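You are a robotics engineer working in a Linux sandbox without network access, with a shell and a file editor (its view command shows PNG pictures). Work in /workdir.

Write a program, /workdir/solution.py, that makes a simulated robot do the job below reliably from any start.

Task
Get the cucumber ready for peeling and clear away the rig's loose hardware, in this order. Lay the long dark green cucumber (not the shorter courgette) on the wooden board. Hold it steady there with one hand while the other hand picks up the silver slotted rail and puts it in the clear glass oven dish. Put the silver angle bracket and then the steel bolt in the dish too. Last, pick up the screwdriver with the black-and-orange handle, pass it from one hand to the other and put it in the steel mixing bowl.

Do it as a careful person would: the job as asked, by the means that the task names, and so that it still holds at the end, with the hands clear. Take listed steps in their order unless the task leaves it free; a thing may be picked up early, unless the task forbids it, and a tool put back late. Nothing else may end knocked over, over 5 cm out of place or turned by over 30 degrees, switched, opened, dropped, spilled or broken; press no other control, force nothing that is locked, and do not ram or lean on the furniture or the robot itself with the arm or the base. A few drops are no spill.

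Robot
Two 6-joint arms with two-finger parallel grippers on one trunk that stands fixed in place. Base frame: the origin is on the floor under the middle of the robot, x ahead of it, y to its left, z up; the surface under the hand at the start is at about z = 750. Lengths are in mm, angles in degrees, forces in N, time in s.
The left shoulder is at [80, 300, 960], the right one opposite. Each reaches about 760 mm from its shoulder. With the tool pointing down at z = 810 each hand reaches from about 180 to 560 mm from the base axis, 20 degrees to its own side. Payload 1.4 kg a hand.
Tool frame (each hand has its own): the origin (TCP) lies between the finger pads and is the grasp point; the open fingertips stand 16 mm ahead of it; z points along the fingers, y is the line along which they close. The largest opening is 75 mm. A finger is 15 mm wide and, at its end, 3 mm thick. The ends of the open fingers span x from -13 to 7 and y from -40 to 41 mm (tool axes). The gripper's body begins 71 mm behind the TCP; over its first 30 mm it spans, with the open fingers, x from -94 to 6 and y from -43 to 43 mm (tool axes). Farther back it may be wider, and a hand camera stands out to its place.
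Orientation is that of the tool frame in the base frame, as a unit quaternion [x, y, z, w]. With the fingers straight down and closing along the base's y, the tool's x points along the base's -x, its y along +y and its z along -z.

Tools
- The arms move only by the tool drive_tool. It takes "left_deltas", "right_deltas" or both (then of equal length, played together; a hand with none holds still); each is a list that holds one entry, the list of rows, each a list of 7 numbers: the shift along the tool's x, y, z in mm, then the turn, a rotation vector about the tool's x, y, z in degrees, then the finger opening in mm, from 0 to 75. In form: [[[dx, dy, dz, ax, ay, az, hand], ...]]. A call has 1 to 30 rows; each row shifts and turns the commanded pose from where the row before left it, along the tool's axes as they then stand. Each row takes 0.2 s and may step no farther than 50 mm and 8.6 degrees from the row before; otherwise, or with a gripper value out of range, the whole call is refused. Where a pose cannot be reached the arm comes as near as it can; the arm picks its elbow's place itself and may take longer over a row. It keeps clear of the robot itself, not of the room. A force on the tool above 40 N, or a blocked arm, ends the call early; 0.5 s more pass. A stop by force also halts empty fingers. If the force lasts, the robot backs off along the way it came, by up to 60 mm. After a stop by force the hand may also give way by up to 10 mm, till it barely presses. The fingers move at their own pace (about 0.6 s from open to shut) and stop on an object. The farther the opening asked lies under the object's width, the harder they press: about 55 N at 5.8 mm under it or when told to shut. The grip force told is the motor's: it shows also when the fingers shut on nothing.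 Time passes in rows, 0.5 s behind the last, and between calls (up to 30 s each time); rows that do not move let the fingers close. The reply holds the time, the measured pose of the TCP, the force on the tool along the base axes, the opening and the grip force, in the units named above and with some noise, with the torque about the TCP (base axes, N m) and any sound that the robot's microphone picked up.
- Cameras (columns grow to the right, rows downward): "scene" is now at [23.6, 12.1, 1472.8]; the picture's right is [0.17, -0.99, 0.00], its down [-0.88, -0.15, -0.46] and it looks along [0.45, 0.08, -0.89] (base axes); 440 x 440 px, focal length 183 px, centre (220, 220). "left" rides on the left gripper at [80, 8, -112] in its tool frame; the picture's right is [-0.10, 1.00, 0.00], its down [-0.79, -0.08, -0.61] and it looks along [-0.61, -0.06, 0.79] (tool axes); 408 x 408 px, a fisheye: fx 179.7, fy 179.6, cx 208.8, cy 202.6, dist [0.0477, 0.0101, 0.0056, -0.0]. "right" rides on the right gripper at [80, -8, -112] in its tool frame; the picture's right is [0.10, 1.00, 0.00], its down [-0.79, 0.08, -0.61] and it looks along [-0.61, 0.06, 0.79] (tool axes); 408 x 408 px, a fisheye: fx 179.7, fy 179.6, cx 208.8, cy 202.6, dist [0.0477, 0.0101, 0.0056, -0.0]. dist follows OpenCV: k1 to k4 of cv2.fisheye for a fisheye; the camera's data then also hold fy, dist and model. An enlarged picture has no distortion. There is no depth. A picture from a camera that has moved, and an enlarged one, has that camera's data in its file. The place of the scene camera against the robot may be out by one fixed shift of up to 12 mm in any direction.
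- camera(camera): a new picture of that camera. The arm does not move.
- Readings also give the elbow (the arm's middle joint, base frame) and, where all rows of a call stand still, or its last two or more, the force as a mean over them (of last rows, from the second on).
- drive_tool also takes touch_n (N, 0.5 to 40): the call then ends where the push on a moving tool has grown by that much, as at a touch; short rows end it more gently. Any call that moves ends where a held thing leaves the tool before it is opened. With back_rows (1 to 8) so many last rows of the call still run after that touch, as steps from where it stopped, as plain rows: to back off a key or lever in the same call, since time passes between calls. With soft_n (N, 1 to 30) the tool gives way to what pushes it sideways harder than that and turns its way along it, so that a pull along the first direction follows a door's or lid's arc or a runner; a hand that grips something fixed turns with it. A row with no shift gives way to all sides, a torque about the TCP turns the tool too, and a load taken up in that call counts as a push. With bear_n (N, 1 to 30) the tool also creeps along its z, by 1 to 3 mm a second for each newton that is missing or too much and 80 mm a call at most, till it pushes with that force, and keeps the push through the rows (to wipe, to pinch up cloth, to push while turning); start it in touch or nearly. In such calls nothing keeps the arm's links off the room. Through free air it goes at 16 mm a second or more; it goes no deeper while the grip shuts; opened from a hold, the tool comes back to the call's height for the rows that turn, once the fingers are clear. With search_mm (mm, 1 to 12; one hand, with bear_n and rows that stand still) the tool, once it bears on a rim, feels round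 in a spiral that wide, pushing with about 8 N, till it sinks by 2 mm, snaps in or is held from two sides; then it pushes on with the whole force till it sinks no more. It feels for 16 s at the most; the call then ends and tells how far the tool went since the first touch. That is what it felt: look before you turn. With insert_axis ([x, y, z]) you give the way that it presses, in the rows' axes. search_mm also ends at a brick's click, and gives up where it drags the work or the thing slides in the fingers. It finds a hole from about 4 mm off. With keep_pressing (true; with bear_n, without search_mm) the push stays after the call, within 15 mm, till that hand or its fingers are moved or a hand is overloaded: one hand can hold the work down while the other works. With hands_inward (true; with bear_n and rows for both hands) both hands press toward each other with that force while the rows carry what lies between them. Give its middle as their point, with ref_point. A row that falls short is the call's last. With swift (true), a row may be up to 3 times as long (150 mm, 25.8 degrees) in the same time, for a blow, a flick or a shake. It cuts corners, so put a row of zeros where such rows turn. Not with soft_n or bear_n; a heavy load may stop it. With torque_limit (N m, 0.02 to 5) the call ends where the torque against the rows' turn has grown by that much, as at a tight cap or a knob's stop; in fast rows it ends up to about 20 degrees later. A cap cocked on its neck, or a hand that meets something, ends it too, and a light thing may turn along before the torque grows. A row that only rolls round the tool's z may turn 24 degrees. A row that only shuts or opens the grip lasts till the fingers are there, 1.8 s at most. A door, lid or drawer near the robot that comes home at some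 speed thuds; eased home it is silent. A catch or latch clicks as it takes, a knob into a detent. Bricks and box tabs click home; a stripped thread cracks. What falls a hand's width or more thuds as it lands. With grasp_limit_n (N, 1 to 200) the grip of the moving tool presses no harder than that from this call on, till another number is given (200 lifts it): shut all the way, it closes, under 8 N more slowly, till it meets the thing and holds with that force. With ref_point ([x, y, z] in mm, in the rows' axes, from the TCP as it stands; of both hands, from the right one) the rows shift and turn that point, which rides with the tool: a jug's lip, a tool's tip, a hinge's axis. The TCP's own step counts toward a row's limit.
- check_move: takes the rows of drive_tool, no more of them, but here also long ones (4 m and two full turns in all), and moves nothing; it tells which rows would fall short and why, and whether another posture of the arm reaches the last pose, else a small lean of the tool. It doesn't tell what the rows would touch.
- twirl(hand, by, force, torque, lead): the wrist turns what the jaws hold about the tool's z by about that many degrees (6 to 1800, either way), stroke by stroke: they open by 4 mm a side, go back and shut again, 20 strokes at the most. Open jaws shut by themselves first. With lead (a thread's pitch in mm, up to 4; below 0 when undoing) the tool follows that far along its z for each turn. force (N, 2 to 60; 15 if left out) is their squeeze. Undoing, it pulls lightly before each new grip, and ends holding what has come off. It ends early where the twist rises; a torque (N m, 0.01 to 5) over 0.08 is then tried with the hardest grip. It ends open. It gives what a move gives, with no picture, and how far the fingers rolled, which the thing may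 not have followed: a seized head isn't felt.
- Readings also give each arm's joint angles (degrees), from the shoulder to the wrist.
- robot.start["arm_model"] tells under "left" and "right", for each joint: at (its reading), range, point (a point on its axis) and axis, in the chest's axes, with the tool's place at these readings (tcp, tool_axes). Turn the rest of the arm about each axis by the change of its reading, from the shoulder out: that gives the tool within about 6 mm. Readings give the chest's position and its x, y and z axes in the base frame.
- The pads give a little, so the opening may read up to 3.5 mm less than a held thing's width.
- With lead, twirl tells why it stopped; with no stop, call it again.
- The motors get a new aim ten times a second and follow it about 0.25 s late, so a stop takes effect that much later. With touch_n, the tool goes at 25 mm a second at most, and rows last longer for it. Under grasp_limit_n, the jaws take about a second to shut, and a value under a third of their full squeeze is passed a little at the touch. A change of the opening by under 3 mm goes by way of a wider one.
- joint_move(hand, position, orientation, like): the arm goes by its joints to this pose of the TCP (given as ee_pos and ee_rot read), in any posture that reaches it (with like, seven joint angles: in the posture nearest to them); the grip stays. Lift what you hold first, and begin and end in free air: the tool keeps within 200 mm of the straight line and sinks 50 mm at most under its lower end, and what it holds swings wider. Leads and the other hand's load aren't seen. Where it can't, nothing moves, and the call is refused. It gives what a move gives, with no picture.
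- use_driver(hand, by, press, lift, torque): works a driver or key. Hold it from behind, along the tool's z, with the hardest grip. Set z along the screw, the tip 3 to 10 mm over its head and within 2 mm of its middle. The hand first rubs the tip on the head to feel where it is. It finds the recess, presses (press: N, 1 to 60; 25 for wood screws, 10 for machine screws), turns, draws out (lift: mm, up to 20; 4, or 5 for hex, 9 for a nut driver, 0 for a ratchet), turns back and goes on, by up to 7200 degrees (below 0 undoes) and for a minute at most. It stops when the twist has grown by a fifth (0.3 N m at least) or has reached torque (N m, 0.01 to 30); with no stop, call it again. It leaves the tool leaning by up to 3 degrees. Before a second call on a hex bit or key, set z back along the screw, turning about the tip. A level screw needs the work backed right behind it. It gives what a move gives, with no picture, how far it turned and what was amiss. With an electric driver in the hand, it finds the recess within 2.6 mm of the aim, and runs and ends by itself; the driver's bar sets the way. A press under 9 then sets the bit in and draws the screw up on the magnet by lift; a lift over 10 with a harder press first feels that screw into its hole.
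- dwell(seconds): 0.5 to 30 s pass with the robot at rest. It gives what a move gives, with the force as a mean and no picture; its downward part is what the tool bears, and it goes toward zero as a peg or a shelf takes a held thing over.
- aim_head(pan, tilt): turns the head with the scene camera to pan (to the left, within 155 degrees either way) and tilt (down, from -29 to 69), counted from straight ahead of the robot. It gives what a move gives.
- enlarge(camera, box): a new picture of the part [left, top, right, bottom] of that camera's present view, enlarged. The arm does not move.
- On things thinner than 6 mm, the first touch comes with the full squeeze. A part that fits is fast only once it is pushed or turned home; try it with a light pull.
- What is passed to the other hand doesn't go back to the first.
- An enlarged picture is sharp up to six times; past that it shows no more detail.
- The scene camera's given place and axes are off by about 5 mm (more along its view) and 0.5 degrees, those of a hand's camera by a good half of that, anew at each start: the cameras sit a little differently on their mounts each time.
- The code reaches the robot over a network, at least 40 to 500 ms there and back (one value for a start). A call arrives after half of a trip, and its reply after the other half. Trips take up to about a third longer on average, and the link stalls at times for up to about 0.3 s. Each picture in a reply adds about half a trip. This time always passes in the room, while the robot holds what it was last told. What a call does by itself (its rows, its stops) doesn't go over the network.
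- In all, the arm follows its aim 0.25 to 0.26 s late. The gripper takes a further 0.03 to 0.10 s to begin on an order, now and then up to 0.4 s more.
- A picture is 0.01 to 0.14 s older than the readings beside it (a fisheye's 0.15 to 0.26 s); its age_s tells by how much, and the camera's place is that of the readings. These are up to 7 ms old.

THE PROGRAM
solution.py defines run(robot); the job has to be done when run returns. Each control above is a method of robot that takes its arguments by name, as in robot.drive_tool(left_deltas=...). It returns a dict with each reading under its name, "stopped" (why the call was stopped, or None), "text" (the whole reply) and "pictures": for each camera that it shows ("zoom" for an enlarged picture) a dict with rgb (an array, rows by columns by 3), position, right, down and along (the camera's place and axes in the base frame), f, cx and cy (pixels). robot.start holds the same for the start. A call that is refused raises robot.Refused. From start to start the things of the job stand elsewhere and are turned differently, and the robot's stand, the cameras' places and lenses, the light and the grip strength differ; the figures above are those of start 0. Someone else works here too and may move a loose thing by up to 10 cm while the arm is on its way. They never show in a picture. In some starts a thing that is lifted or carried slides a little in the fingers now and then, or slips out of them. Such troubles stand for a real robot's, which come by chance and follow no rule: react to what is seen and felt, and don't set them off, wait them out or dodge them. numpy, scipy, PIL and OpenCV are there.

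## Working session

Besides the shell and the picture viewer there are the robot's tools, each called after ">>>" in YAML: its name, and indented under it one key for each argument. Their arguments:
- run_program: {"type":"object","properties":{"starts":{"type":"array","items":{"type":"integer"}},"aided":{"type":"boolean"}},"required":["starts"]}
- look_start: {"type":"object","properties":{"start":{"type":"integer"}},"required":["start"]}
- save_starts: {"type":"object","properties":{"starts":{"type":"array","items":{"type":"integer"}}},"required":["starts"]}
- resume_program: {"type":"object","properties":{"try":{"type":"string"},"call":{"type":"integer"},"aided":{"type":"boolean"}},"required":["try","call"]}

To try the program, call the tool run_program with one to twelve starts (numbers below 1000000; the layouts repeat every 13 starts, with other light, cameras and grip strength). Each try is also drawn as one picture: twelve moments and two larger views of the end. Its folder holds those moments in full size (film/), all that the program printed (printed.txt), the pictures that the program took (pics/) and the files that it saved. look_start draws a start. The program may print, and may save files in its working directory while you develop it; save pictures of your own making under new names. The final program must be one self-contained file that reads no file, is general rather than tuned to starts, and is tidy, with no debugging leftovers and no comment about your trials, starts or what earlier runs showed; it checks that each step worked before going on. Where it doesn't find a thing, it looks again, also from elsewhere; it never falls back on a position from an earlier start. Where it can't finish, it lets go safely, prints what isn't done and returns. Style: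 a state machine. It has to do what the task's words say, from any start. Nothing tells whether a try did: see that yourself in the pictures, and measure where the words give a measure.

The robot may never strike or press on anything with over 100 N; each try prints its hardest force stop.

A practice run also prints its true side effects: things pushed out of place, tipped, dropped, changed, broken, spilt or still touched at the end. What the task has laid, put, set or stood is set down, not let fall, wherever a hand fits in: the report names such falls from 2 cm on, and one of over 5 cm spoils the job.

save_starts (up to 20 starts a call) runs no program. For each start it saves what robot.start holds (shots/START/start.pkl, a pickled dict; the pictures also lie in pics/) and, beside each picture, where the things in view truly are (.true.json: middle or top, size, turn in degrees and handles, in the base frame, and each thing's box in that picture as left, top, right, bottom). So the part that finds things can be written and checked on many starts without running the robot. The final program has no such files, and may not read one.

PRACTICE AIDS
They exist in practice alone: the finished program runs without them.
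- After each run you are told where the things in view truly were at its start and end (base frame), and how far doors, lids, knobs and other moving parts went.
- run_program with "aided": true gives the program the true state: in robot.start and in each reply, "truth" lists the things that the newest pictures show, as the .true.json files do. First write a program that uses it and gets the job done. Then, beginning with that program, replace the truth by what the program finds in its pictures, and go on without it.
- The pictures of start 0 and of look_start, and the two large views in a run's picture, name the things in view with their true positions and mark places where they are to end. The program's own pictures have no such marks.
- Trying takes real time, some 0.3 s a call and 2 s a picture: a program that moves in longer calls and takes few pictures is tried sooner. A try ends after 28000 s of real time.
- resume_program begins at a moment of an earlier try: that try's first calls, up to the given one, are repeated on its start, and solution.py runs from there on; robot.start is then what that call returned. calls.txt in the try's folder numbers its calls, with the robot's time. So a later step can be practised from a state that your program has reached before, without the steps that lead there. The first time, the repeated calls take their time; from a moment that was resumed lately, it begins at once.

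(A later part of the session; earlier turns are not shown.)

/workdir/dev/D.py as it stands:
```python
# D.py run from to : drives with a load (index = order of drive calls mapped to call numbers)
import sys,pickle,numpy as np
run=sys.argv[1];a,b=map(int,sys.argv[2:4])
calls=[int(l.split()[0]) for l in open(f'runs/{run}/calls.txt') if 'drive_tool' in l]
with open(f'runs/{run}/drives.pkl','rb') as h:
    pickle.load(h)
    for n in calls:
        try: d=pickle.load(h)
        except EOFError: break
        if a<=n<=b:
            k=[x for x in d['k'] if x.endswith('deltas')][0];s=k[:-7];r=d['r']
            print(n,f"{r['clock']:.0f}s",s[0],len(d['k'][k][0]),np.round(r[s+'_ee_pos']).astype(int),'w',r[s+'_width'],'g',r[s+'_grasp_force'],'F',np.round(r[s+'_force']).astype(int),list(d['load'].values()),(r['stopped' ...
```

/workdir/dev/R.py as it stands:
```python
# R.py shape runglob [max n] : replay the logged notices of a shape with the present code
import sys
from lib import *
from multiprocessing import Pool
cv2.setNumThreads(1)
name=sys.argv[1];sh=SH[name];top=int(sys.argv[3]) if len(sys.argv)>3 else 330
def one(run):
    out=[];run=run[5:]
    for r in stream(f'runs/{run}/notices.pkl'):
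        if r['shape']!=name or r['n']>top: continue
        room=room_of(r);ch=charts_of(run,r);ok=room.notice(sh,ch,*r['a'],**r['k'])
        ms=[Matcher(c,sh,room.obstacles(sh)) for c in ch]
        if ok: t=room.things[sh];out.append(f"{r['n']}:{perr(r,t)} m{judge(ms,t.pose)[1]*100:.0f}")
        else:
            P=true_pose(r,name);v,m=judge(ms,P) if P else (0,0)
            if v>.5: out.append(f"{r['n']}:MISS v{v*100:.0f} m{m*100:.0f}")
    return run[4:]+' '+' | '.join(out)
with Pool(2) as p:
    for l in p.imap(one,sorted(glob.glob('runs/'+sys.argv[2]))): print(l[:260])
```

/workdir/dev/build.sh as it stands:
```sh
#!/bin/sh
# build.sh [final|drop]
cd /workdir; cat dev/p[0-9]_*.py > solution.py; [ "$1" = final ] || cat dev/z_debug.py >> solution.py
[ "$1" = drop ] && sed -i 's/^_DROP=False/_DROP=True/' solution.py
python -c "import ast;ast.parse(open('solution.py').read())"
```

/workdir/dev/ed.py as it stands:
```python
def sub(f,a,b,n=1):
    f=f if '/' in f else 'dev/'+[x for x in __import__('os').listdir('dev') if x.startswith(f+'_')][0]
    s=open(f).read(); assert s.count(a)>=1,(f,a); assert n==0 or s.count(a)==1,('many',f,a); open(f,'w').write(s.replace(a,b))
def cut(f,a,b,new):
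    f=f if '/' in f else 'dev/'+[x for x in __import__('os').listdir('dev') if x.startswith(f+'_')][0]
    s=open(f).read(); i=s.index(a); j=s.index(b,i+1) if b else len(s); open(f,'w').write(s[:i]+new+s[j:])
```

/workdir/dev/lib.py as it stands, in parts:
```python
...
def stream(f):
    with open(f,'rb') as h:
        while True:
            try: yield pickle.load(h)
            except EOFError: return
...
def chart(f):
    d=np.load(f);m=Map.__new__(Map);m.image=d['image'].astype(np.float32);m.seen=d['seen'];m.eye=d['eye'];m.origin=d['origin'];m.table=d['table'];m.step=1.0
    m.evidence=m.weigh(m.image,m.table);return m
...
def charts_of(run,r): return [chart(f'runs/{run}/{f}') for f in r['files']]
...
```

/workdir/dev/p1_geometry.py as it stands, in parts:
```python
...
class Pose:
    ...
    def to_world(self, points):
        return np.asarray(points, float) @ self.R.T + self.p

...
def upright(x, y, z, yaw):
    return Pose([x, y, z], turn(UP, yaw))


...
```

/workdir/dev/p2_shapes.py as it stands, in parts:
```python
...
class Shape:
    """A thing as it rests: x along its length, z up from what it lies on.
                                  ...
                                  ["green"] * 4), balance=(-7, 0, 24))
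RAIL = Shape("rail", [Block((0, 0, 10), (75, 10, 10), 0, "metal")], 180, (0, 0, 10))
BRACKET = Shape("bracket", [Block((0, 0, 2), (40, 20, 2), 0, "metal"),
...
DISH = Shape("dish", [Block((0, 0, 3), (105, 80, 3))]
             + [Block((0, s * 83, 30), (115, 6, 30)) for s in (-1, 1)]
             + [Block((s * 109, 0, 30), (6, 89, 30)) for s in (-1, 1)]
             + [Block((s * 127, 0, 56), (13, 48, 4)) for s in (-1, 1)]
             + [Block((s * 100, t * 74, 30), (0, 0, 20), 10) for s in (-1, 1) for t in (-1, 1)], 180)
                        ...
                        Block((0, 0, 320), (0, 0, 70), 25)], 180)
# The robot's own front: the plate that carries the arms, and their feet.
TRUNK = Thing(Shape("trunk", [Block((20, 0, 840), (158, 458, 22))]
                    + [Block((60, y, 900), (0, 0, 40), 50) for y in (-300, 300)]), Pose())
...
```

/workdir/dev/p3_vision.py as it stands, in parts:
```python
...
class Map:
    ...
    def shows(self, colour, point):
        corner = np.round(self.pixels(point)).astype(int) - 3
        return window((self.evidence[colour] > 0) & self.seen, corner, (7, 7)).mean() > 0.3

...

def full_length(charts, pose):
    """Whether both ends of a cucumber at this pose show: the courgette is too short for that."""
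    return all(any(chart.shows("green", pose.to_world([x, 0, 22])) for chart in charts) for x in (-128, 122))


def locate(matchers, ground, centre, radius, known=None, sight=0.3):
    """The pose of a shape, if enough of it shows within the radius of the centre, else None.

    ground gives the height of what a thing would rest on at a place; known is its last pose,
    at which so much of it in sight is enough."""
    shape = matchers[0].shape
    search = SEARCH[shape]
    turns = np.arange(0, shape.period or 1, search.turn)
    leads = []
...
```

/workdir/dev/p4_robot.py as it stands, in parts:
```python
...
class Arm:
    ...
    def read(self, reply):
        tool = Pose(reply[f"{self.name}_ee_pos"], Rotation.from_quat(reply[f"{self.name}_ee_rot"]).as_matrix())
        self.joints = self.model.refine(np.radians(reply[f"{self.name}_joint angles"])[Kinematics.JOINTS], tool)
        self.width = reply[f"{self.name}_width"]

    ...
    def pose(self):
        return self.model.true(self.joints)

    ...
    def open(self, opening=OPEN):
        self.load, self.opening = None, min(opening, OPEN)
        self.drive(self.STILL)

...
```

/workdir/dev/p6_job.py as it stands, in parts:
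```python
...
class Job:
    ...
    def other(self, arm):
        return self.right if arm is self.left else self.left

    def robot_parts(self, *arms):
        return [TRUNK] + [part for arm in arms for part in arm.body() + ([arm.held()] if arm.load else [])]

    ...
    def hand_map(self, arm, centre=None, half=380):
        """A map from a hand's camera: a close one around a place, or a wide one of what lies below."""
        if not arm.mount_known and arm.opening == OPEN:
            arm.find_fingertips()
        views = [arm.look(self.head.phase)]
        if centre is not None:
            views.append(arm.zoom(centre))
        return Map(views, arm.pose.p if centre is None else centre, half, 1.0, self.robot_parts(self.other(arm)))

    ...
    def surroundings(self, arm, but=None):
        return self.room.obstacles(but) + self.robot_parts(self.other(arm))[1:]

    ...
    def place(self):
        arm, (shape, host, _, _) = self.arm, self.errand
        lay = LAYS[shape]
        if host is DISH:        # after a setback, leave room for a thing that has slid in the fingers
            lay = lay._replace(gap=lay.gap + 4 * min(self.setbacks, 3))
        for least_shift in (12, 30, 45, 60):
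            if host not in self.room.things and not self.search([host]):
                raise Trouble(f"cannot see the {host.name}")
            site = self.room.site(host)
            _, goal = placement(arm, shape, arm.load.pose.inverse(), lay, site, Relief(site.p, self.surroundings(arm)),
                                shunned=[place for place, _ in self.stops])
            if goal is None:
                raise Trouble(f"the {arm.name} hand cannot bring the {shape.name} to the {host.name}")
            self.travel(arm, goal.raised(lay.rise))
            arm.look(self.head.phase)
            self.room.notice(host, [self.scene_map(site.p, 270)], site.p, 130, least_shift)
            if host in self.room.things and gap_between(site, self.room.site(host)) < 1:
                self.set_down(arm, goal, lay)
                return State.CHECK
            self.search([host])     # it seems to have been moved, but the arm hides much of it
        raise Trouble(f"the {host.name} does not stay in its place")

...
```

```bash
cd /workdir; export OMP_NUM_THREADS=1; cat > /tmp/edit.py <<'EOF'
exec(open('dev/ed.py').read())
cut('p3','def full_length','def locate','''def full_length(charts, pose):
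    """Whether the green of a cucumber at this pose spans clearly more than the courgette's length."""
    shown = [x for x in range(-150, 151, 4)
             if any(chart.shows("green", pose.to_world([x, 0, 22])) for chart in charts)]
    return bool(shown) and shown[-1] - shown[0] > COURGETTE_LENGTH + 28


''')
sub('p2','RAIL = Shape("rail"','COURGETTE_LENGTH = 208\nRAIL = Shape("rail"')
sub('p2',"# The robot's own front: the plate that carries the arms, and their feet.","# The robot's own front: the plate that carries the arms (with a margin), and their feet.")
sub('p6','return [TRUNK] + [part for arm in arms','return [part for arm in arms')
sub('p6','self.robot_parts(self.other(arm))[1:]','self.robot_parts(self.other(arm))')
EOF
python /tmp/edit.py && dev/build.sh; python dev/R.py cucumber '020_start*' 70 | cut -c1-200
cat > dev/e6.py <<'EOF'
# how long does the courgette's green look, in all logged wide maps?
from lib import *
from multiprocessing import Pool
cv2.setNumThreads(1)
def one(run):
    run=run[5:];out=[];done=set()
    for r in stream(f'runs/{run}/notices.pkl'):
        t=r['truth'].get('courgette')
        if not t or r['shape']!='cucumber' or r['n']>130 and r['n']<240: continue
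        for f,c in zip(r['files'],charts_of(run,r)):
            if f in done: continue
            done.add(f);P=upright(*(np.array(t['centre'])+r['off'])[:2],750,t['yaw'])
            s=[x for x in range(-200,201,4) if c.shows('green',P.to_world([x,0,22]))]
            if s: out.append(s[-1]-s[0])
    return max(out,default=0)
with Pool(2) as p: print(p.map(one,sorted(glob.glob('runs/020_*'))))
EOF
python dev/e6.py
```

```text
start54 20:-1,0,0 m90 | 20:2,0,0 m95 | 20:2,0,0 m93 | 24:4,1,0 m93 | 56:3,-0,-0 m95 | 60:3,0,-0 m96
start55 20:0,2,-0 m93 | 20:0,1,-0 m92 | 24:0,1,-0 m93 | 59:1,1,-0 m95 | 62:-0,1,-0 m95
start56 20:1,0,0 m94 | 20:2,0,0 m94 | 24:2,0,0 m91 | 53:3,-0,-0 m95 | 57:3,0,-0 m95
start57 20:0,0,-0 m94 | 20:1,0,-0 m91 | 24:-2,1,-0 m94 | 56:3,1,0 m97 | 60:-1,1,0 m97
start58 20:MISS v67 m86 | 20:-9,1,0 m94 | 20:-9,1,1 m91 | 28:MISS v67 m86 | 38:MISS v64 m89 | 68:MISS v63 m88
start59 20:-0,-0,0 m90 | 20:-0,-0,0 m90 | 24:4,1,0 m88 | 55:3,1,-0 m93 | 58:3,1,-0 m92
start60 20:-2,1,0 m92 | 20:1,1,-0 m92 | 20:-0,1,-0 m92 | 24:-1,1,0 m92 | 62:-1,2,0 m94 | 66:-0,0,0 m95
start61 20:-0,-1,-0 m91 | 20:0,0,-0 m91 | 24:5,1,-0 m93 | 54:4,0,-0 m94 | 58:3,0,-0 m94
start62 20:-2,-0,0 m89 | 20:-0,-0,0 m89 | 24:4,1,0 m93 | 54:2,1,0 m95 | 57:2,0,0 m95
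start63 20:1,0,-0 m91 | 20:1,0,-0 m90 | 24:-1,1,-0 m95 | 54:-1,0,0 m95 | 57:-2,0,0 m95
start64 20:1,2,-0 m90 | 20:-1,2,0 m86 | 24:2,1,0 m94 | 58:4,2,0 m96 | 62:3,2,0 m95
start65 20:1,0,-0 m97 | 20:0,1,0 m95 | 24:2,1,0 m95 | 55:-1,1,1 m97 | 59:-1,1,1 m97
[216, 216, 216, 216, 224, 196, 216, 216, 168, 216, 192, 216]
```

```bash
cd /workdir; dev/L 020_start57 178 275 "tips\|look\|left travel\|glide\|230 -450" | grep -v "notice \(cucumber\|dish\|screw\|gauge\)" | cut -c1-130; python dev/D.py 020_start57 184 189; python dev/D.py 020_start57 216 221
```

```text
[181] right feel [420 -217 792] left 0.0 err [0 -0.1 0 ]
[184] right feel [420 -217 768] left 0.0 err [0.2 -1.2 -0.3]
[184] descend True [420 -217 768] lean12 yaw-17 at [0 0 18] err [1 1 -0] yaw -2 tilt 0/0
[187] right grip 0 -> 8.4 55.0
[187] == PLACE bolt
[188] STOP stopped in row 6 (right hand): the held thing left the tool; the commanded pose is now the measured one [1.6, -0.3, 0.3
[189] !! TROUBLE the bolt slipped out of the right hand
[189] == RECOVER bolt
[190] right grip 14 -> 14.0 0.1
[192] right travel [230 -450 950] lean0 yaw-0 err [0.4 -0.5 0.8] q [-35 -2 113 67 89 -32]
[192] == FIND bolt
[192] right travel [230 -450 950] lean0 yaw-0 err [0.4 -0.5 0.8] q [-35 -2 113 67 89 -32]
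[199] notice bolt True [444 -227 750] -19 v1.00 m0.68 err [-1 1 -0] yaw 1 tilt 0/0
[199] == PICK bolt
[200] right travel [444 -227 838] lean12 yaw-19 err [1.5 -0.3 1.5] q [10 31 97 40 95 31]
[201] right grip 75 -> 74.8 0.0
[203] notice bolt True [446 -227 750] -19 v1.00 m0.71 err [1 1 -0] yaw 0 tilt 0/0
[204] right grip 36 -> 35.8 0.0
[209] right feel [446 -227 792] left 0.0 err [-0.5 1.2 -1.2]
[213] right feel [446 -227 768] left 0.0 err [-2.7 0.3 -0.3]
[215] descend True [446 -227 768] lean12 yaw-19 at [0 0 18] err [1 1 -0] yaw 0 tilt 0/0
[218] right grip 0 -> 8.4 55.0
[218] == PLACE bolt
[220] STOP stopped in row 9 (right hand): the held thing left the tool; the commanded pose is now the measured one [1.5, 0.9, 0.5]
[221] !! TROUBLE the bolt slipped out of the right hand
[221] == RECOVER bolt
[222] right grip 14 -> 14.0 0.1
[224] right travel [230 -450 950] lean0 yaw-0 err [-0.5 3.9 -1.4] q [-34 -3 114 67 89 -32]
[224] == FIND bolt
[224] right travel [230 -450 950] lean0 yaw-0 err [-0.5 3.9 -1.4] q [-34 -3 114 67 89 -32]
[231] notice bolt True [511 -271 750] -174 v1.00 m0.75 err [2 -2 4] yaw -3 tilt 172/0
[231] == PICK bolt
[232] right travel [511 -271 837] lean36 yaw6 err [0.3 -0.9 1.7] q [3 26 111 6 88 0]
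[233] right grip 75 -> 74.8 0.1
[235] notice bolt True [511 -272 750] -171 v1.00 m0.77 err [2 -0 4] yaw 0 tilt 172/0
[236] right grip 36 -> 35.6 0.1
[242] right feel [511 -272 791] left 0.0 err [-1.5 1.3 -0.9]
[247] right feel [511 -272 767] left 0.0 err [-0.3 -0.3 -0.5]
[247] descend True [511 -272 767] lean36 yaw9 at [0 0 17] err [2 -0 4] yaw 0 tilt 172/0
[250] right grip 0 -> 8.0 55.6
[250] == PLACE bolt
[252] right travel [637 -359 869] lean36 yaw-3 err [0.7 2.4 1.4] q [-6 51 61 31 87 0]
[254] set_down [637 -359 793] lean36 yaw-3 low 776.0
[261] right feel [637 -359 805] left 0.0 err [-0.5 1.7 -1 ]
[263] right grip 22 -> 22.4 0.0
[266] right grip 75 -> 75.0 0.1
[266] == CHECK bolt
[268] notice bolt True [636 -363 756] 173 v0.66 m0.79 err [3 -1 4] yaw -1 tilt 172/0
[268] == FIND screwdriver
[268] == PICK screwdriver
[269] right travel [523 -382 840] lean24 yaw0 err [-0.5 1.9 -1.8] q [-11 37 89 29 85 -7]
[270] right grip 75 -> 75.0 0.1
[273] right grip 60 -> 60.0 0.0
184 257s r 3 [ 426 -215  768] w 36.0 g 0.1 F [0 1 2] [] 
187 259s r 3 [ 425 -216  768] w 8.4 g 55.0 F [0 0 3] [] 
188 262s r 6 [ 423 -215  849] w 0.0 g 42.2 F [0 0 0] ['bolt'] stopped in row 6 (ri
189 263s r 3 [ 423 -215  849] w 0.0 g 41.7 F [-1  0 -1] ['bolt'] 
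218 305s r 3 [ 453 -224  768] w 8.4 g 55.0 F [3 1 0] [] 
219 307s r 6 [ 453 -225  850] w 8.4 g 55.0 F [-1  1 -3] ['bolt'] 
220 310s r 13 [ 569 -291  860] w 0.0 g 42.7 F [ 3 -1  0] ['bolt'] stopped in row 9 (ri
221 311s r 3 [ 569 -291  860] w 0.0 g 42.4 F [4 0 0] ['bolt'] 
```

```bash
cd /workdir; cat > /tmp/edit.py <<'EOF'
exec(open('dev/ed.py').read())
sub('p6','''        if host is DISH:        # after a setback, leave room for a thing that has slid in the fingers
            lay = lay._replace(gap=lay.gap + 4 * min(self.setbacks, 3))''','''        if host is DISH:        # after an early stop, leave room for a thing that has slid in the fingers
            lay = lay._replace(gap=lay.gap + 3 * min(len(self.stops), 3))''')
EOF
python /tmp/edit.py && dev/build.sh
```

```text
(no output)
```

>>> run_program:
  starts: [58,66,67,68,69,70,71,72,73,74,75,76]
  aided: true

```text
start 58: the program ran to its end; ended at 473 s after 283 calls; force stops 0; side effects: none; picture: runs/021_start58/film.png
truly, at the start (base frame, mm): cucumber middle [302.0, 461.0, 774.0], turned -2.0 degrees; board top [307.0, 70.0, 772.0], turned 104.0 degrees; slotted rail middle [431.0, -172.0, 760.0], turned 90.0 degrees; oven dish middle [637.0, -224.0, 780.0], turned 81.0 degrees; angle bracket middle [430.0, -203.0, 770.0], turned 90.0 degrees; bolt middle [306.0, -169.0, 759.0], turned -154.0 degrees; cross screwdriver middle [406.0, -280.0, 765.0], turned 168.0 degrees; steel mixing bowl middle [660.0, 250.0, 800.0], turned 90.0 degrees; bottle gourd middle [332.0, -452.0, 794.0], turned 151.0 degrees; wooden board middle [307.0, 70.0, 761.0], turned 104.0 degrees; courgette middle [700.0, 445.0, 776.0], turned 178.0 degrees; produce tray middle [690.0, 485.0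, 759.0], turned -179.0 degrees; aubergine middle [690.0, 525.0, 794.0], turned -177.0 degrees; sizing gauge middle [300.0, 680.0, 868.0], turned 90.0 degrees; gauge plunger middle [300.0, 680.0, 1057.0], slid to -0.0 (shut 0.0, open 123.0)
truly, at the end (base frame, mm): cucumber middle [304.0, 70.0, 796.0], turned -76.0 degrees; board top [307.0, 70.0, 772.0], turned 104.0 degrees; slotted rail middle [657.0, -229.0, 766.0], turned 151.0 degrees; oven dish middle [637.0, -224.0, 780.0], turned 81.0 degrees; angle bracket middle [637.0, -176.0, 776.0], turned 142.0 degrees; cross screwdriver middle [663.0, 200.0, 817.0], turned -109.0 degrees; steel mixing bowl middle [659.0, 250.0, 800.0], turned 92.0 degrees; bottle gourd middle [332.0, -452.0, 794.0], turned 151.0 degrees; wooden board middle [307.0, 70.0, 761.0], turned 104.0 degrees; gauge plunger middle [300.0, 680.0, 1057.0], slid to -0.0 (shut 0.0, open 123.0); sizing gauge middle [300.0, 680.0, 868.0], turned 90.0 degrees
truly, parts that move: gauge plunger slides from 0 (shut) to 123 (open) mm: -0 at the start, -0 to -0 on the way, -0 at the end
The job is done.

start 66: the program ran to its end; ended at 423 s after 265 calls; force stops 0; side effects: none; picture: runs/021_start66/film.png
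truly, at the start (base frame, mm): cucumber middle [264.0, 309.0, 774.0], turned 98.0 degrees; board top [420.0, 20.0, 772.0], turned 180.0 degrees; slotted rail middle [353.0, -141.0, 760.0], turned 86.0 degrees; oven dish middle [630.0, -250.0, 780.0], turned 90.0 degrees; angle bracket middle [307.0, -214.0, 770.0], turned -3.0 degrees; bolt middle [497.0, -152.0, 759.0], turned 4.0 degrees; cross screwdriver middle [326.0, -327.0, 765.0], turned -171.0 degrees; steel mixing bowl middle [660.0, 200.0, 800.0], turned 90.0 degrees; bottle gourd middle [332.0, -502.0, 794.0], turned 151.0 degrees; wooden board middle [420.0, 20.0, 761.0], turned 180.0 degrees; produce tray middle [690.0, 435.0, 759.0], turned -179.0 degrees; courgette middle [700.0, 395.0, 776.0], turned 178.0 degrees; sizing gauge middle [300.0, 630.0, 868.0], turned 90.0 degrees; aubergine middle [690.0, 475.0, 794.0], turned -177.0 degrees
truly, at the end (base frame, mm): cucumber middle [414.0, 22.0, 796.0], turned -1.0 degrees; board top [420.0, 20.0, 772.0], turned 180.0 degrees; slotted rail middle [629.0, -259.0, 766.0], turned 0.0 degrees; oven dish middle [630.0, -250.0, 780.0], turned 90.0 degrees; angle bracket middle [578.0, -250.0, 776.0], turned 1.0 degrees; bolt middle [679.0, -184.0, 765.0], turned -78.0 degrees; cross screwdriver middle [684.0, 248.0, 818.0], turned 93.0 degrees; steel mixing bowl middle [662.0, 199.0, 800.0], turned 91.0 degrees; bottle gourd middle [332.0, -502.0, 794.0], turned 151.0 degrees; sizing gauge middle [300.0, 630.0, 868.0], turned 90.0 degrees; wooden board middle [420.0, 20.0, 761.0], turned 180.0 degrees; produce tray middle [690.0, 435.0, 759.0], turned -179.0 degrees; courgette middle [700.0, 395.0, 776.0], turned 178.0 degrees
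truly, parts that move: gauge plunger slides from 0 (shut) to 123 (open) mm: -0 at the start, -0 to -0 on the way, -0 at the end
The job is done.

start 67: the program ran to its end; ended at 446 s after 264 calls; force stops 0; side effects: none; picture: runs/021_start67/film.png
truly, at the start (base frame, mm): cucumber middle [274.0, 394.0, 774.0], turned 123.0 degrees; board top [470.0, 70.0, 772.0], turned 180.0 degrees; slotted rail middle [481.0, -172.0, 760.0], turned 90.0 degrees; oven dish middle [679.0, -318.0, 780.0], turned -96.0 degrees; angle bracket middle [430.0, -107.0, 770.0], turned -45.0 degrees; bolt middle [532.0, -105.0, 759.0], turned 134.0 degrees; cross screwdriver middle [381.0, -275.0, 765.0], turned -5.0 degrees; steel mixing bowl middle [710.0, 250.0, 800.0], turned 90.0 degrees; bottle gourd middle [382.0, -452.0, 794.0], turned 151.0 degrees; wooden board middle [470.0, 70.0, 761.0], turned 180.0 degrees; sizing gauge middle [350.0, 680.0, 868.0], turned 90.0 degrees; courgette middle [750.0, 445.0, 776.0], turned 178.0 degrees; produce tray middle [740.0, 485.0, 759.0], turned -179.0 degrees; gauge plunger middle [350.0, 680.0, 1057.0], slid to -0.0 (shut 0.0, open 123.0); aubergine middle [740.0, 525.0, 794.0], turned -177.0 degrees
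truly, at the end (base frame, mm): cucumber middle [473.0, 65.0, 796.0], turned 180.0 degrees; board top [470.0, 70.0, 772.0], turned 180.0 degrees; slotted rail middle [685.0, -324.0, 766.0], turned 166.0 degrees; oven dish middle [679.0, -318.0, 780.0], turned -96.0 degrees; angle bracket middle [653.0, -264.0, 776.0], turned -21.0 degrees; bolt middle [727.0, -360.0, 763.0], turned -94.0 degrees; cross screwdriver middle [716.0, 287.0, 811.0], turned 86.0 degrees; steel mixing bowl middle [710.0, 250.0, 800.0], turned 90.0 degrees; bottle gourd middle [382.0, -452.0, 794.0], turned 151.0 degrees; gauge power key middle [388.0, 658.0, 938.0], slid to -0.0 (shut 0.0, open 2.0); wooden board middle [470.0, 70.0, 761.0], turned 180.0 degrees; gauge plunger middle [350.0, 680.0, 1057.0], slid to -0.0 (shut 0.0, open 123.0); sizing gauge middle [350.0, 680.0, 868.0], turned 90.0 degrees; gauge clear key middle [388.0, 702.0, 938.0], slid to -0.0 (shut 0.0, open 2.0)
truly, parts that move: gauge plunger slides from 0 (shut) to 123 (open) mm: -0 at the start, -0 to -0 on the way, -0 at the end; gauge power key slides from 0 (shut) to 2 (open) mm: -0 at the start, -0 to -0 on the way, -0 at the end; gauge clear key slides from 0 (shut) to 2 (open) mm: -0 at the start, -0 to -0 on the way, -0 at the end
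The job is done.

start 68: the program ran to its end; ended at 407 s after 269 calls; force stops 0; side effects: none; picture: runs/021_start68/film.png
truly, at the start (base frame, mm): cucumber middle [361.0, 343.0, 774.0], turned -34.0 degrees; board top [379.0, 68.0, 772.0], turned -13.0 degrees; slotted rail middle [481.0, -222.0, 760.0], turned 90.0 degrees; oven dish middle [706.0, -195.0, 780.0], turned 92.0 degrees; angle bracket middle [523.0, -269.0, 770.0], turned 85.0 degrees; bolt middle [422.0, -170.0, 759.0], turned -51.0 degrees; cross screwdriver middle [340.0, -312.0, 765.0], turned 163.0 degrees; steel mixing bowl middle [710.0, 200.0, 800.0], turned 90.0 degrees; bottle gourd middle [382.0, -502.0, 794.0], turned 151.0 degrees; wooden board middle [379.0, 68.0, 761.0], turned -13.0 degrees; sizing gauge middle [350.0, 630.0, 868.0], turned 90.0 degrees; gauge plunger middle [350.0, 630.0, 1057.0], slid to -0.0 (shut 0.0, open 123.0); produce tray middle [740.0, 435.0, 759.0], turned -179.0 degrees; courgette middle [750.0, 395.0, 776.0], turned 178.0 degrees; aubergine middle [740.0, 475.0, 794.0], turned -177.0 degrees
truly, at the end (base frame, mm): cucumber middle [372.0, 69.0, 796.0], turned -13.0 degrees; board top [379.0, 68.0, 772.0], turned -12.0 degrees; slotted rail middle [729.0, -196.0, 766.0], turned -178.0 degrees; oven dish middle [706.0, -195.0, 780.0], turned 92.0 degrees; angle bracket middle [677.0, -225.0, 776.0], turned 31.0 degrees; cross screwdriver middle [724.0, 246.0, 816.0], turned 101.0 degrees; steel mixing bowl middle [710.0, 200.0, 800.0], turned 90.0 degrees; bottle gourd middle [382.0, -502.0, 794.0], turned 151.0 degrees; wooden board middle [379.0, 68.0, 761.0], turned -12.0 degrees; gauge plunger middle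 [350.0, 630.0, 1057.0], slid to -0.0 (shut 0.0, open 123.0); sizing gauge middle [350.0, 630.0, 868.0], turned 90.0 degrees
truly, parts that move: gauge plunger slides from 0 (shut) to 123 (open) mm: -0 at the start, -0 to -0 on the way, -0 at the end
The job is done.

start 69: the program ran to its end; ended at 438 s after 275 calls; force stops 0; side effects: none; picture: runs/021_start69/film.png
truly, at the start (base frame, mm): cucumber middle [264.0, 308.0, 774.0], turned 96.0 degrees; board top [470.0, -30.0, 772.0], turned 180.0 degrees; slotted rail middle [481.0, -272.0, 760.0], turned 90.0 degrees; oven dish middle [680.0, -300.0, 780.0], turned 90.0 degrees; angle bracket middle [480.0, -303.0, 770.0], turned 90.0 degrees; bolt middle [375.0, -209.0, 759.0], turned -132.0 degrees; cross screwdriver middle [371.0, -365.0, 765.0], turned -5.0 degrees; steel mixing bowl middle [710.0, 150.0, 800.0], turned 90.0 degrees; bottle gourd middle [382.0, -552.0, 794.0], turned 151.0 degrees; sizing gauge middle [350.0, 580.0, 868.0], turned 90.0 degrees; wooden board middle [470.0, -30.0, 761.0], turned 180.0 degrees; gauge plunger middle [350.0, 580.0, 1057.0], slid to -0.0 (shut 0.0, open 123.0); produce tray middle [740.0, 385.0, 759.0], turned -179.0 degrees; courgette middle [750.0, 345.0, 776.0], turned 178.0 degrees; aubergine middle [740.0, 425.0, 794.0], turned -177.0 degrees
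truly, at the end (base frame, mm): cucumber middle [472.0, -29.0, 796.0], turned 180.0 degrees; board top [470.0, -30.0, 772.0], turned 180.0 degrees; slotted rail middle [714.0, -286.0, 766.0], turned 168.0 degrees; oven dish middle [680.0, -300.0, 780.0], turned 90.0 degrees; angle bracket middle [676.0, -299.0, 776.0], turned -16.0 degrees; cross screwdriver middle [726.0, 183.0, 812.0], turned 66.0 degrees; steel mixing bowl middle [710.0, 150.0, 800.0], turned 90.0 degrees; bottle gourd middle [382.0, -552.0, 794.0], turned 151.0 degrees; gauge plunger middle [350.0, 580.0, 1057.0], slid to -0.0 (shut 0.0, open 123.0); sizing gauge middle [350.0, 580.0, 868.0], turned 90.0 degrees; wooden board middle [470.0, -30.0, 761.0], turned 180.0 degrees
truly, parts that move: gauge plunger slides from 0 (shut) to 123 (open) mm: -0 at the start, -0 to -0 on the way, -0 at the end
The job is done.

start 70: the program ran to its end; ended at 417 s after 264 calls; force stops 0; side effects: none; picture: runs/021_start70/film.png
truly, at the start (base frame, mm): cucumber middle [338.0, 263.0, 774.0], turned 41.0 degrees; board top [470.0, -30.0, 772.0], turned 180.0 degrees; slotted rail middle [481.0, -272.0, 760.0], turned 90.0 degrees; oven dish middle [664.0, -361.0, 780.0], turned 88.0 degrees; angle bracket middle [500.0, -321.0, 770.0], turned 82.0 degrees; bolt middle [422.0, -216.0, 759.0], turned -15.0 degrees; cross screwdriver middle [450.0, -380.0, 765.0], turned -180.0 degrees; steel mixing bowl middle [710.0, 150.0, 800.0], turned 90.0 degrees; bottle gourd middle [382.0, -552.0, 794.0], turned 151.0 degrees; sizing gauge middle [350.0, 580.0, 868.0], turned 90.0 degrees; wooden board middle [470.0, -30.0, 761.0], turned 180.0 degrees; produce tray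 middle [740.0, 385.0, 759.0], turned -179.0 degrees; courgette middle [750.0, 345.0, 776.0], turned 178.0 degrees; aubergine middle [740.0, 425.0, 794.0], turned -177.0 degrees
truly, at the end (base frame, mm): cucumber middle [468.0, -28.0, 796.0], turned -1.0 degrees; board top [470.0, -30.0, 772.0], turned -180.0 degrees; slotted rail middle [680.0, -370.0, 766.0], turned 16.0 degrees; oven dish middle [664.0, -361.0, 780.0], turned 88.0 degrees; angle bracket middle [633.0, -375.0, 776.0], turned 27.0 degrees; cross screwdriver middle [715.0, 112.0, 813.0], turned -74.0 degrees; steel mixing bowl middle [710.0, 150.0, 800.0], turned 90.0 degrees; bottle gourd middle [382.0, -552.0, 794.0], turned 151.0 degrees; gauge plunger middle [350.0, 580.0, 1057.0], slid to -0.0 (shut 0.0, open 123.0); sizing gauge middle [350.0, 580.0, 868.0], turned 90.0 degrees; wooden board middle [470.0, -30.0, 761.0], turned -180.0 degrees
truly, parts that move: gauge plunger slides from 0 (shut) to 123 (open) mm: -0 at the start, -0 to -0 on the way, -0 at the end
The job is done.

start 71: the program ran to its end; ended at 457 s after 290 calls; force stops 0; side effects: none; picture: runs/021_start71/film.png
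truly, at the start (base frame, mm): cucumber middle [302.0, 461.0, 774.0], turned -2.0 degrees; board top [307.0, 70.0, 772.0], turned 104.0 degrees; slotted rail middle [431.0, -172.0, 760.0], turned 90.0 degrees; oven dish middle [637.0, -224.0, 780.0], turned 81.0 degrees; angle bracket middle [430.0, -203.0, 770.0], turned 90.0 degrees; bolt middle [306.0, -169.0, 759.0], turned -154.0 degrees; cross screwdriver middle [406.0, -280.0, 765.0], turned 168.0 degrees; steel mixing bowl middle [660.0, 250.0, 800.0], turned 90.0 degrees; bottle gourd middle [332.0, -452.0, 794.0], turned 151.0 degrees; wooden board middle [307.0, 70.0, 761.0], turned 104.0 degrees; courgette middle [700.0, 445.0, 776.0], turned 178.0 degrees; produce tray middle [690.0, 485.0, 759.0], turned -179.0 degrees; aubergine middle [690.0, 525.0, 794.0], turned -177.0 degrees; sizing gauge middle [300.0, 680.0, 868.0], turned 90.0 degrees; gauge plunger middle [300.0, 680.0, 1057.0], slid to -0.0 (shut 0.0, open 123.0)
truly, at the end (base frame, mm): cucumber middle [304.0, 72.0, 796.0], turned -76.0 degrees; board top [307.0, 70.0, 772.0], turned 104.0 degrees; slotted rail middle [657.0, -216.0, 766.0], turned 150.0 degrees; oven dish middle [637.0, -224.0, 780.0], turned 81.0 degrees; angle bracket middle [603.0, -198.0, 776.0], turned 5.0 degrees; cross screwdriver middle [665.0, 294.0, 816.0], turned 106.0 degrees; steel mixing bowl middle [660.0, 249.0, 800.0], turned 90.0 degrees; bottle gourd middle [332.0, -452.0, 794.0], turned 151.0 degrees; wooden board middle [307.0, 70.0, 761.0], turned 104.0 degrees; sizing gauge middle [300.0, 680.0, 868.0], turned 90.0 degrees
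truly, parts that move: gauge plunger slides from 0 (shut) to 123 (open) mm: -0 at the start, -0 to -0 on the way, -0 at the end
The job is done.

start 72: the program ran to its end; ended at 424 s after 270 calls; force stops 0; side effects: none; picture: runs/021_start72/film.png
truly, at the start (base frame, mm): cucumber middle [298.0, 344.0, 774.0], turned 125.0 degrees; board top [324.0, 35.0, 772.0], turned -174.0 degrees; slotted rail middle [431.0, -222.0, 760.0], turned 90.0 degrees; oven dish middle [653.0, -283.0, 780.0], turned -87.0 degrees; angle bracket middle [430.0, -253.0, 770.0], turned 90.0 degrees; bolt middle [415.0, -150.0, 759.0], turned 6.0 degrees; cross screwdriver middle [400.0, -330.0, 765.0], turned -180.0 degrees; steel mixing bowl middle [660.0, 200.0, 800.0], turned 90.0 degrees; bottle gourd middle [332.0, -502.0, 794.0], turned 151.0 degrees; wooden board middle [324.0, 35.0, 761.0], turned -174.0 degrees; produce tray middle [690.0, 435.0, 759.0], turned -179.0 degrees; courgette middle [700.0, 395.0, 776.0], turned 178.0 degrees; sizing gauge middle [300.0, 630.0, 868.0], turned 90.0 degrees; aubergine middle [690.0, 475.0, 794.0], turned -177.0 degrees; gauge plunger middle [300.0, 630.0, 1057.0], slid to -0.0 (shut 0.0, open 123.0)
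truly, at the end (base frame, mm): cucumber middle [332.0, 37.0, 796.0], turned -166.0 degrees; board top [324.0, 35.0, 772.0], turned -174.0 degrees; slotted rail middle [676.0, -267.0, 766.0], turned -17.0 degrees; oven dish middle [653.0, -283.0, 780.0], turned -87.0 degrees; angle bracket middle [643.0, -235.0, 776.0], turned 153.0 degrees; cross screwdriver middle [663.0, 242.0, 813.0], turned 109.0 degrees; steel mixing bowl middle [661.0, 200.0, 800.0], turned 92.0 degrees; bottle gourd middle [332.0, -502.0, 794.0], turned 151.0 degrees; gauge plunger middle [300.0, 630.0, 1057.0], slid to -0.0 (shut 0.0, open 123.0); sizing gauge middle [300.0, 630.0, 868.0], turned 90.0 degrees; wooden board middle [324.0, 35.0, 761.0], turned -174.0 degrees
truly, parts that move: gauge plunger slides from 0 (shut) to 123 (open) mm: -0 at the start, -0 to -0 on the way, -0 at the end
The job is done.

start 73: the program ran to its end; ended at 475 s after 268 calls; force stops 0; side effects: none; picture: runs/021_start73/film.png
truly, at the start (base frame, mm): cucumber middle [263.0, 300.0, 774.0], turned -62.0 degrees; board top [344.0, -35.0, 772.0], turned -179.0 degrees; slotted rail middle [431.0, -272.0, 760.0], turned 90.0 degrees; oven dish middle [642.0, -325.0, 780.0], turned -84.0 degrees; angle bracket middle [416.0, -328.0, 770.0], turned 87.0 degrees; bolt middle [309.0, -200.0, 759.0], turned -154.0 degrees; cross screwdriver middle [339.0, -393.0, 765.0], turned 7.0 degrees; steel mixing bowl middle [660.0, 150.0, 800.0], turned 90.0 degrees; bottle gourd middle [332.0, -552.0, 794.0], turned 151.0 degrees; wooden board middle [344.0, -35.0, 761.0], turned -179.0 degrees; sizing gauge middle [300.0, 580.0, 868.0], turned 90.0 degrees; produce tray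 middle [690.0, 385.0, 759.0], turned -179.0 degrees; courgette middle [700.0, 345.0, 776.0], turned 178.0 degrees; aubergine middle [690.0, 425.0, 794.0], turned -177.0 degrees
truly, at the end (base frame, mm): cucumber middle [339.0, -37.0, 796.0], turned 0.0 degrees; board top [344.0, -35.0, 772.0], turned -179.0 degrees; slotted rail middle [641.0, -335.0, 766.0], turned -175.0 degrees; oven dish middle [642.0, -325.0, 780.0], turned -84.0 degrees; angle bracket middle [599.0, -298.0, 776.0], turned 3.0 degrees; bolt middle [685.0, -257.0, 765.0], turned 94.0 degrees; cross screwdriver middle [689.0, 185.0, 815.0], turned 67.0 degrees; steel mixing bowl middle [660.0, 150.0, 800.0], turned 89.0 degrees; bottle gourd middle [332.0, -552.0, 794.0], turned 151.0 degrees; gauge plunger middle [300.0, 580.0, 1057.0], slid to -0.0 (shut 0.0, open 123.0); sizing gauge middle [300.0, 580.0, 868.0], turned 90.0 degrees; wooden board middle [344.0, -35.0, 761.0], turned -179.0 degrees; produce tray middle [690.0, 385.0, 759.0], turned -179.0 degrees; courgette middle [700.0, 345.0, 776.0], turned 178.0 degrees; aubergine middle [690.0, 425.0, 794.0], turned -177.0 degrees
truly, parts that move: gauge plunger slides from 0 (shut) to 123 (open) mm: -0 at the start, -0 to -0 on the way, -0 at the end
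The job is done.

start 74: the program ran to its end; ended at 391 s after 263 calls; force stops 0; side effects: none; picture: runs/021_start74/film.png
truly, at the start (base frame, mm): cucumber middle [370.0, 312.0, 774.0], turned 130.0 degrees; board top [470.0, 20.0, 772.0], turned 180.0 degrees; slotted rail middle [481.0, -222.0, 760.0], turned 90.0 degrees; oven dish middle [680.0, -250.0, 780.0], turned 90.0 degrees; angle bracket middle [480.0, -253.0, 770.0], turned 90.0 degrees; bolt middle [455.0, -171.0, 759.0], turned 154.0 degrees; cross screwdriver middle [416.0, -335.0, 765.0], turned -171.0 degrees; steel mixing bowl middle [710.0, 200.0, 800.0], turned 90.0 degrees; bottle gourd middle [382.0, -502.0, 794.0], turned 151.0 degrees; wooden board middle [470.0, 20.0, 761.0], turned 180.0 degrees; sizing gauge middle [350.0, 630.0, 868.0], turned 90.0 degrees; produce tray middle [740.0, 435.0, 759.0], turned -179.0 degrees; courgette middle [750.0, 395.0, 776.0], turned 178.0 degrees; aubergine middle [740.0, 475.0, 794.0], turned -177.0 degrees
truly, at the end (base frame, mm): cucumber middle [476.0, 18.0, 796.0], turned 180.0 degrees; board top [470.0, 20.0, 772.0], turned 180.0 degrees; slotted rail middle [714.0, -239.0, 766.0], turned 175.0 degrees; oven dish middle [680.0, -250.0, 780.0], turned 90.0 degrees; angle bracket middle [657.0, -299.0, 776.0], turned 0.0 degrees; cross screwdriver middle [717.0, 161.0, 811.0], turned -90.0 degrees; steel mixing bowl middle [710.0, 200.0, 800.0], turned 90.0 degrees; bottle gourd middle [382.0, -502.0, 794.0], turned 151.0 degrees; gauge plunger middle [350.0, 630.0, 1057.0], slid to -0.0 (shut 0.0, open 123.0); sizing gauge middle [350.0, 630.0, 868.0], turned 90.0 degrees; wooden board middle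 [470.0, 20.0, 761.0], turned 180.0 degrees
truly, parts that move: gauge plunger slides from 0 (shut) to 123 (open) mm: -0 at the start, -0 to -0 on the way, -0 at the end
The job is done.

start 75: the program ran to its end; ended at 461 s after 250 calls; force stops 0; side effects: none; picture: runs/021_start75/film.png
truly, at the start (base frame, mm): cucumber middle [331.0, 386.0, 774.0], turned 126.0 degrees; board top [361.0, 86.0, 772.0], turned 4.0 degrees; slotted rail middle [431.0, -172.0, 760.0], turned 90.0 degrees; oven dish middle [658.0, -120.0, 780.0], turned 97.0 degrees; angle bracket middle [430.0, -203.0, 770.0], turned 90.0 degrees; bolt middle [461.0, -103.0, 759.0], turned 158.0 degrees; cross screwdriver middle [433.0, -269.0, 765.0], turned 8.0 degrees; steel mixing bowl middle [660.0, 250.0, 800.0], turned 90.0 degrees; bottle gourd middle [332.0, -452.0, 794.0], turned 151.0 degrees; wooden board middle [361.0, 86.0, 761.0], turned 4.0 degrees; courgette middle [700.0, 445.0, 776.0], turned 178.0 degrees; produce tray middle [690.0, 485.0, 759.0], turned -179.0 degrees; aubergine middle [690.0, 525.0, 794.0], turned -177.0 degrees; sizing gauge middle [300.0, 680.0, 868.0], turned 90.0 degrees; gauge plunger middle [300.0, 680.0, 1057.0], slid to -0.0 (shut 0.0, open 123.0)
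truly, at the end (base frame, mm): cucumber middle [363.0, 85.0, 796.0], turned -177.0 degrees; board top [361.0, 86.0, 772.0], turned 4.0 degrees; slotted rail middle [689.0, -123.0, 766.0], turned -168.0 degrees; oven dish middle [658.0, -120.0, 780.0], turned 97.0 degrees; angle bracket middle [635.0, -158.0, 776.0], turned 97.0 degrees; bolt middle [627.0, -90.0, 765.0], turned -174.0 degrees; cross screwdriver middle [676.0, 285.0, 813.0], turned 69.0 degrees; steel mixing bowl middle [660.0, 250.0, 800.0], turned 89.0 degrees; bottle gourd middle [332.0, -452.0, 794.0], turned 151.0 degrees; wooden board middle [361.0, 86.0, 761.0], turned 4.0 degrees; gauge clear key middle [338.0, 702.0, 938.0], slid to -0.0 (shut 0.0, open 2.0); sizing gauge middle [300.0, 680.0, 868.0], turned 90.0 degrees
truly, parts that move: gauge plunger slides from 0 (shut) to 123 (open) mm: -0 at the start, -0 to -0 on the way, -0 at the end; gauge clear key slides from 0 (shut) to 2 (open) mm: -0 at the start, -0 to -0 on the way, -0 at the end
The job is done.

start 76: the program ran to its end; ended at 393 s after 267 calls; force stops 0; side effects: none; picture: runs/021_start76/film.png
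truly, at the start (base frame, mm): cucumber middle [346.0, 302.0, 774.0], turned 97.0 degrees; board top [420.0, -30.0, 772.0], turned 180.0 degrees; slotted rail middle [431.0, -272.0, 760.0], turned 90.0 degrees; oven dish middle [630.0, -300.0, 780.0], turned 90.0 degrees; angle bracket middle [430.0, -303.0, 770.0], turned 90.0 degrees; bolt middle [381.0, -190.0, 759.0], turned -23.0 degrees; cross screwdriver middle [423.0, -368.0, 765.0], turned -179.0 degrees; steel mixing bowl middle [660.0, 150.0, 800.0], turned 90.0 degrees; bottle gourd middle [332.0, -552.0, 794.0], turned 151.0 degrees; wooden board middle [420.0, -30.0, 761.0], turned 180.0 degrees; sizing gauge middle [300.0, 580.0, 868.0], turned 90.0 degrees; produce tray middle [690.0, 385.0, 759.0], turned -179.0 degrees; courgette middle [700.0, 345.0, 776.0], turned 178.0 degrees; gauge plunger middle [300.0, 580.0, 1057.0], slid to -0.0 (shut 0.0, open 123.0); aubergine middle [690.0, 425.0, 794.0], turned -177.0 degrees
truly, at the end (base frame, mm): cucumber middle [415.0, -31.0, 796.0], turned -1.0 degrees; board top [420.0, -30.0, 772.0], turned 180.0 degrees; slotted rail middle [663.0, -297.0, 766.0], turned 159.0 degrees; oven dish middle [630.0, -300.0, 780.0], turned 90.0 degrees; angle bracket middle [615.0, -269.0, 776.0], turned 120.0 degrees; cross screwdriver middle [671.0, 187.0, 813.0], turned 66.0 degrees; steel mixing bowl middle [659.0, 150.0, 800.0], turned 89.0 degrees; bottle gourd middle [332.0, -552.0, 794.0], turned 151.0 degrees; gauge plunger middle [300.0, 580.0, 1057.0], slid to -0.0 (shut 0.0, open 123.0); gauge clear key middle [338.0, 602.0, 938.0], slid to -0.0 (shut 0.0, open 2.0); sizing gauge middle [300.0, 580.0, 868.0], turned 90.0 degrees; wooden board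 middle [420.0, -30.0, 761.0], turned 180.0 degrees
truly, parts that move: gauge plunger slides from 0 (shut) to 123 (open) mm: -0 at the start, -0 to -0 on the way, -0 at the end; gauge clear key slides from 0 (shut) to 2 (open) mm: -0 at the start, -0 to -0 on the way, -0 at the end
The job is done.
```

```bash
cd /workdir; python dev/A.py 021 900 | sed 's/20:cucuNONE | //g; s/; the commanded pose is now the measured one[^|]*//g; s/| [0-9]*:scre held[^|]*//g' | cut -c1-420
```

```text
021_start58 160:TRUTH moved bolt [306.0, -169.0, 759.0] -> [253.0, -167.0, 759.0] -155.0 0 | 166:bolt right feel [295 -175 768] left 15.0 err [1.7 1.3 1 | 188:bolt descend [-0 -1 -0] yaw-176 tilt0/0 | 195:bolt held [-5 -1 -0] yaw-180 tilt37/38 | 235:scre slide [-4.5 0 -2 0 0 0 ] [-4 -0 2] yaw1 tilt59/60 
021_start66 167:bolt descend [-8 -2 -0] yaw180 tilt0/0 | 174:bolt held [-8 -0 0] yaw-179 tilt39/38 | 254:TRUTH moved cross screwdriver [676.0, 244.0, 814.0] -> [684.0, 248.0, 818.0] 93.0 83
021_start67 39:cucu held [3 -0 6] yaw1 tilt10/2 | 220:scre slide [1 0 -4.5 0 0 0 ] [-3 3 3] yaw0 tilt65/60 
021_start68 239:scre held [4 -14 6] yaw2 tilt141/51
021_start69 154:brac held [1 1 21] yaw0 tilt27/27 | 165:brac right feel [660 -290 812] left 7.6 err [8.6 0.4 8. | 230:scre slide [0 0 -5 0 0 0] [-1 1 4] yaw-0 tilt60/59 
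021_start70 42:cucu held [-2 -1 6] yaw1 tilt10/0 
021_start71 141:brac held [0 7 -5] yaw-0 tilt18/17 | 203:TRUTH moved cross screwdriver [406.0, -280.0, 765.0] -> [411.0, -344.0, 765.0] 171.0 64 | 213:scre descend [20 -62 1] yaw-5 tilt65/0 | 242:scre slide [-4 0 -4 0 0 0] [-3 3 3] yaw3 tilt10/79 | 278:TRUTH moved steel mixing bowl [659.0, 256.0, 804.0] -> [660.0, 249.0, 800.0] 90.0 0
021_start72 242:scre held [2 -4 9] yaw1 tilt138/44
021_start73 241:scre held [0 -4 10] yaw3 tilt157/51
021_start74 137:brac held [1 -2 6] yaw0 tilt26/27 | 175:bolt held [11 4 -7] yaw1 tilt2/0 
021_start75 226:scre held [3 3 9] yaw7 tilt86/38
021_start76 240:scre held [3 1 4] yaw9 tilt89/39
```

```bash
cd /workdir && cat dev/build.sh && dev/build.sh final && wc solution.py && awk 'length>120' solution.py | head && grep -n -i -E "debug|truth|todo|trial|start [0-9]|run 0|pickle|open\(|imwrite|save" solution.py | head -20
```

```text
#!/bin/sh
# build.sh [final|drop]
cd /workdir; cat dev/p[0-9]_*.py > solution.py; [ "$1" = final ] || cat dev/z_debug.py >> solution.py
[ "$1" = drop ] && sed -i 's/^_DROP=False/_DROP=True/' solution.py
python -c "import ast;ast.parse(open('solution.py').read())"
 1870 11022 93449 solution.py
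747:                trial = score(values + step)
748:                if trial > best:
749:                    best, values = trial, values + step
945:    def open(self, opening=OPEN):
1505:                    arm.open()
1589:                arm.open(opening)
1597:            arm.open()
1637:        arm.open(arm.width + LET_GO)
1641:        arm.open()
1656:            arm.open(arm.width + LET_GO)
1665:                arm.open(arm.width + LET_GO)
1671:            self.left.open()
1762:        taker.open(60)
1784:            taker.open(60)
1787:        giver.open(giver.width + 26)
1842:            arm.open(arm.width + LET_GO)
```

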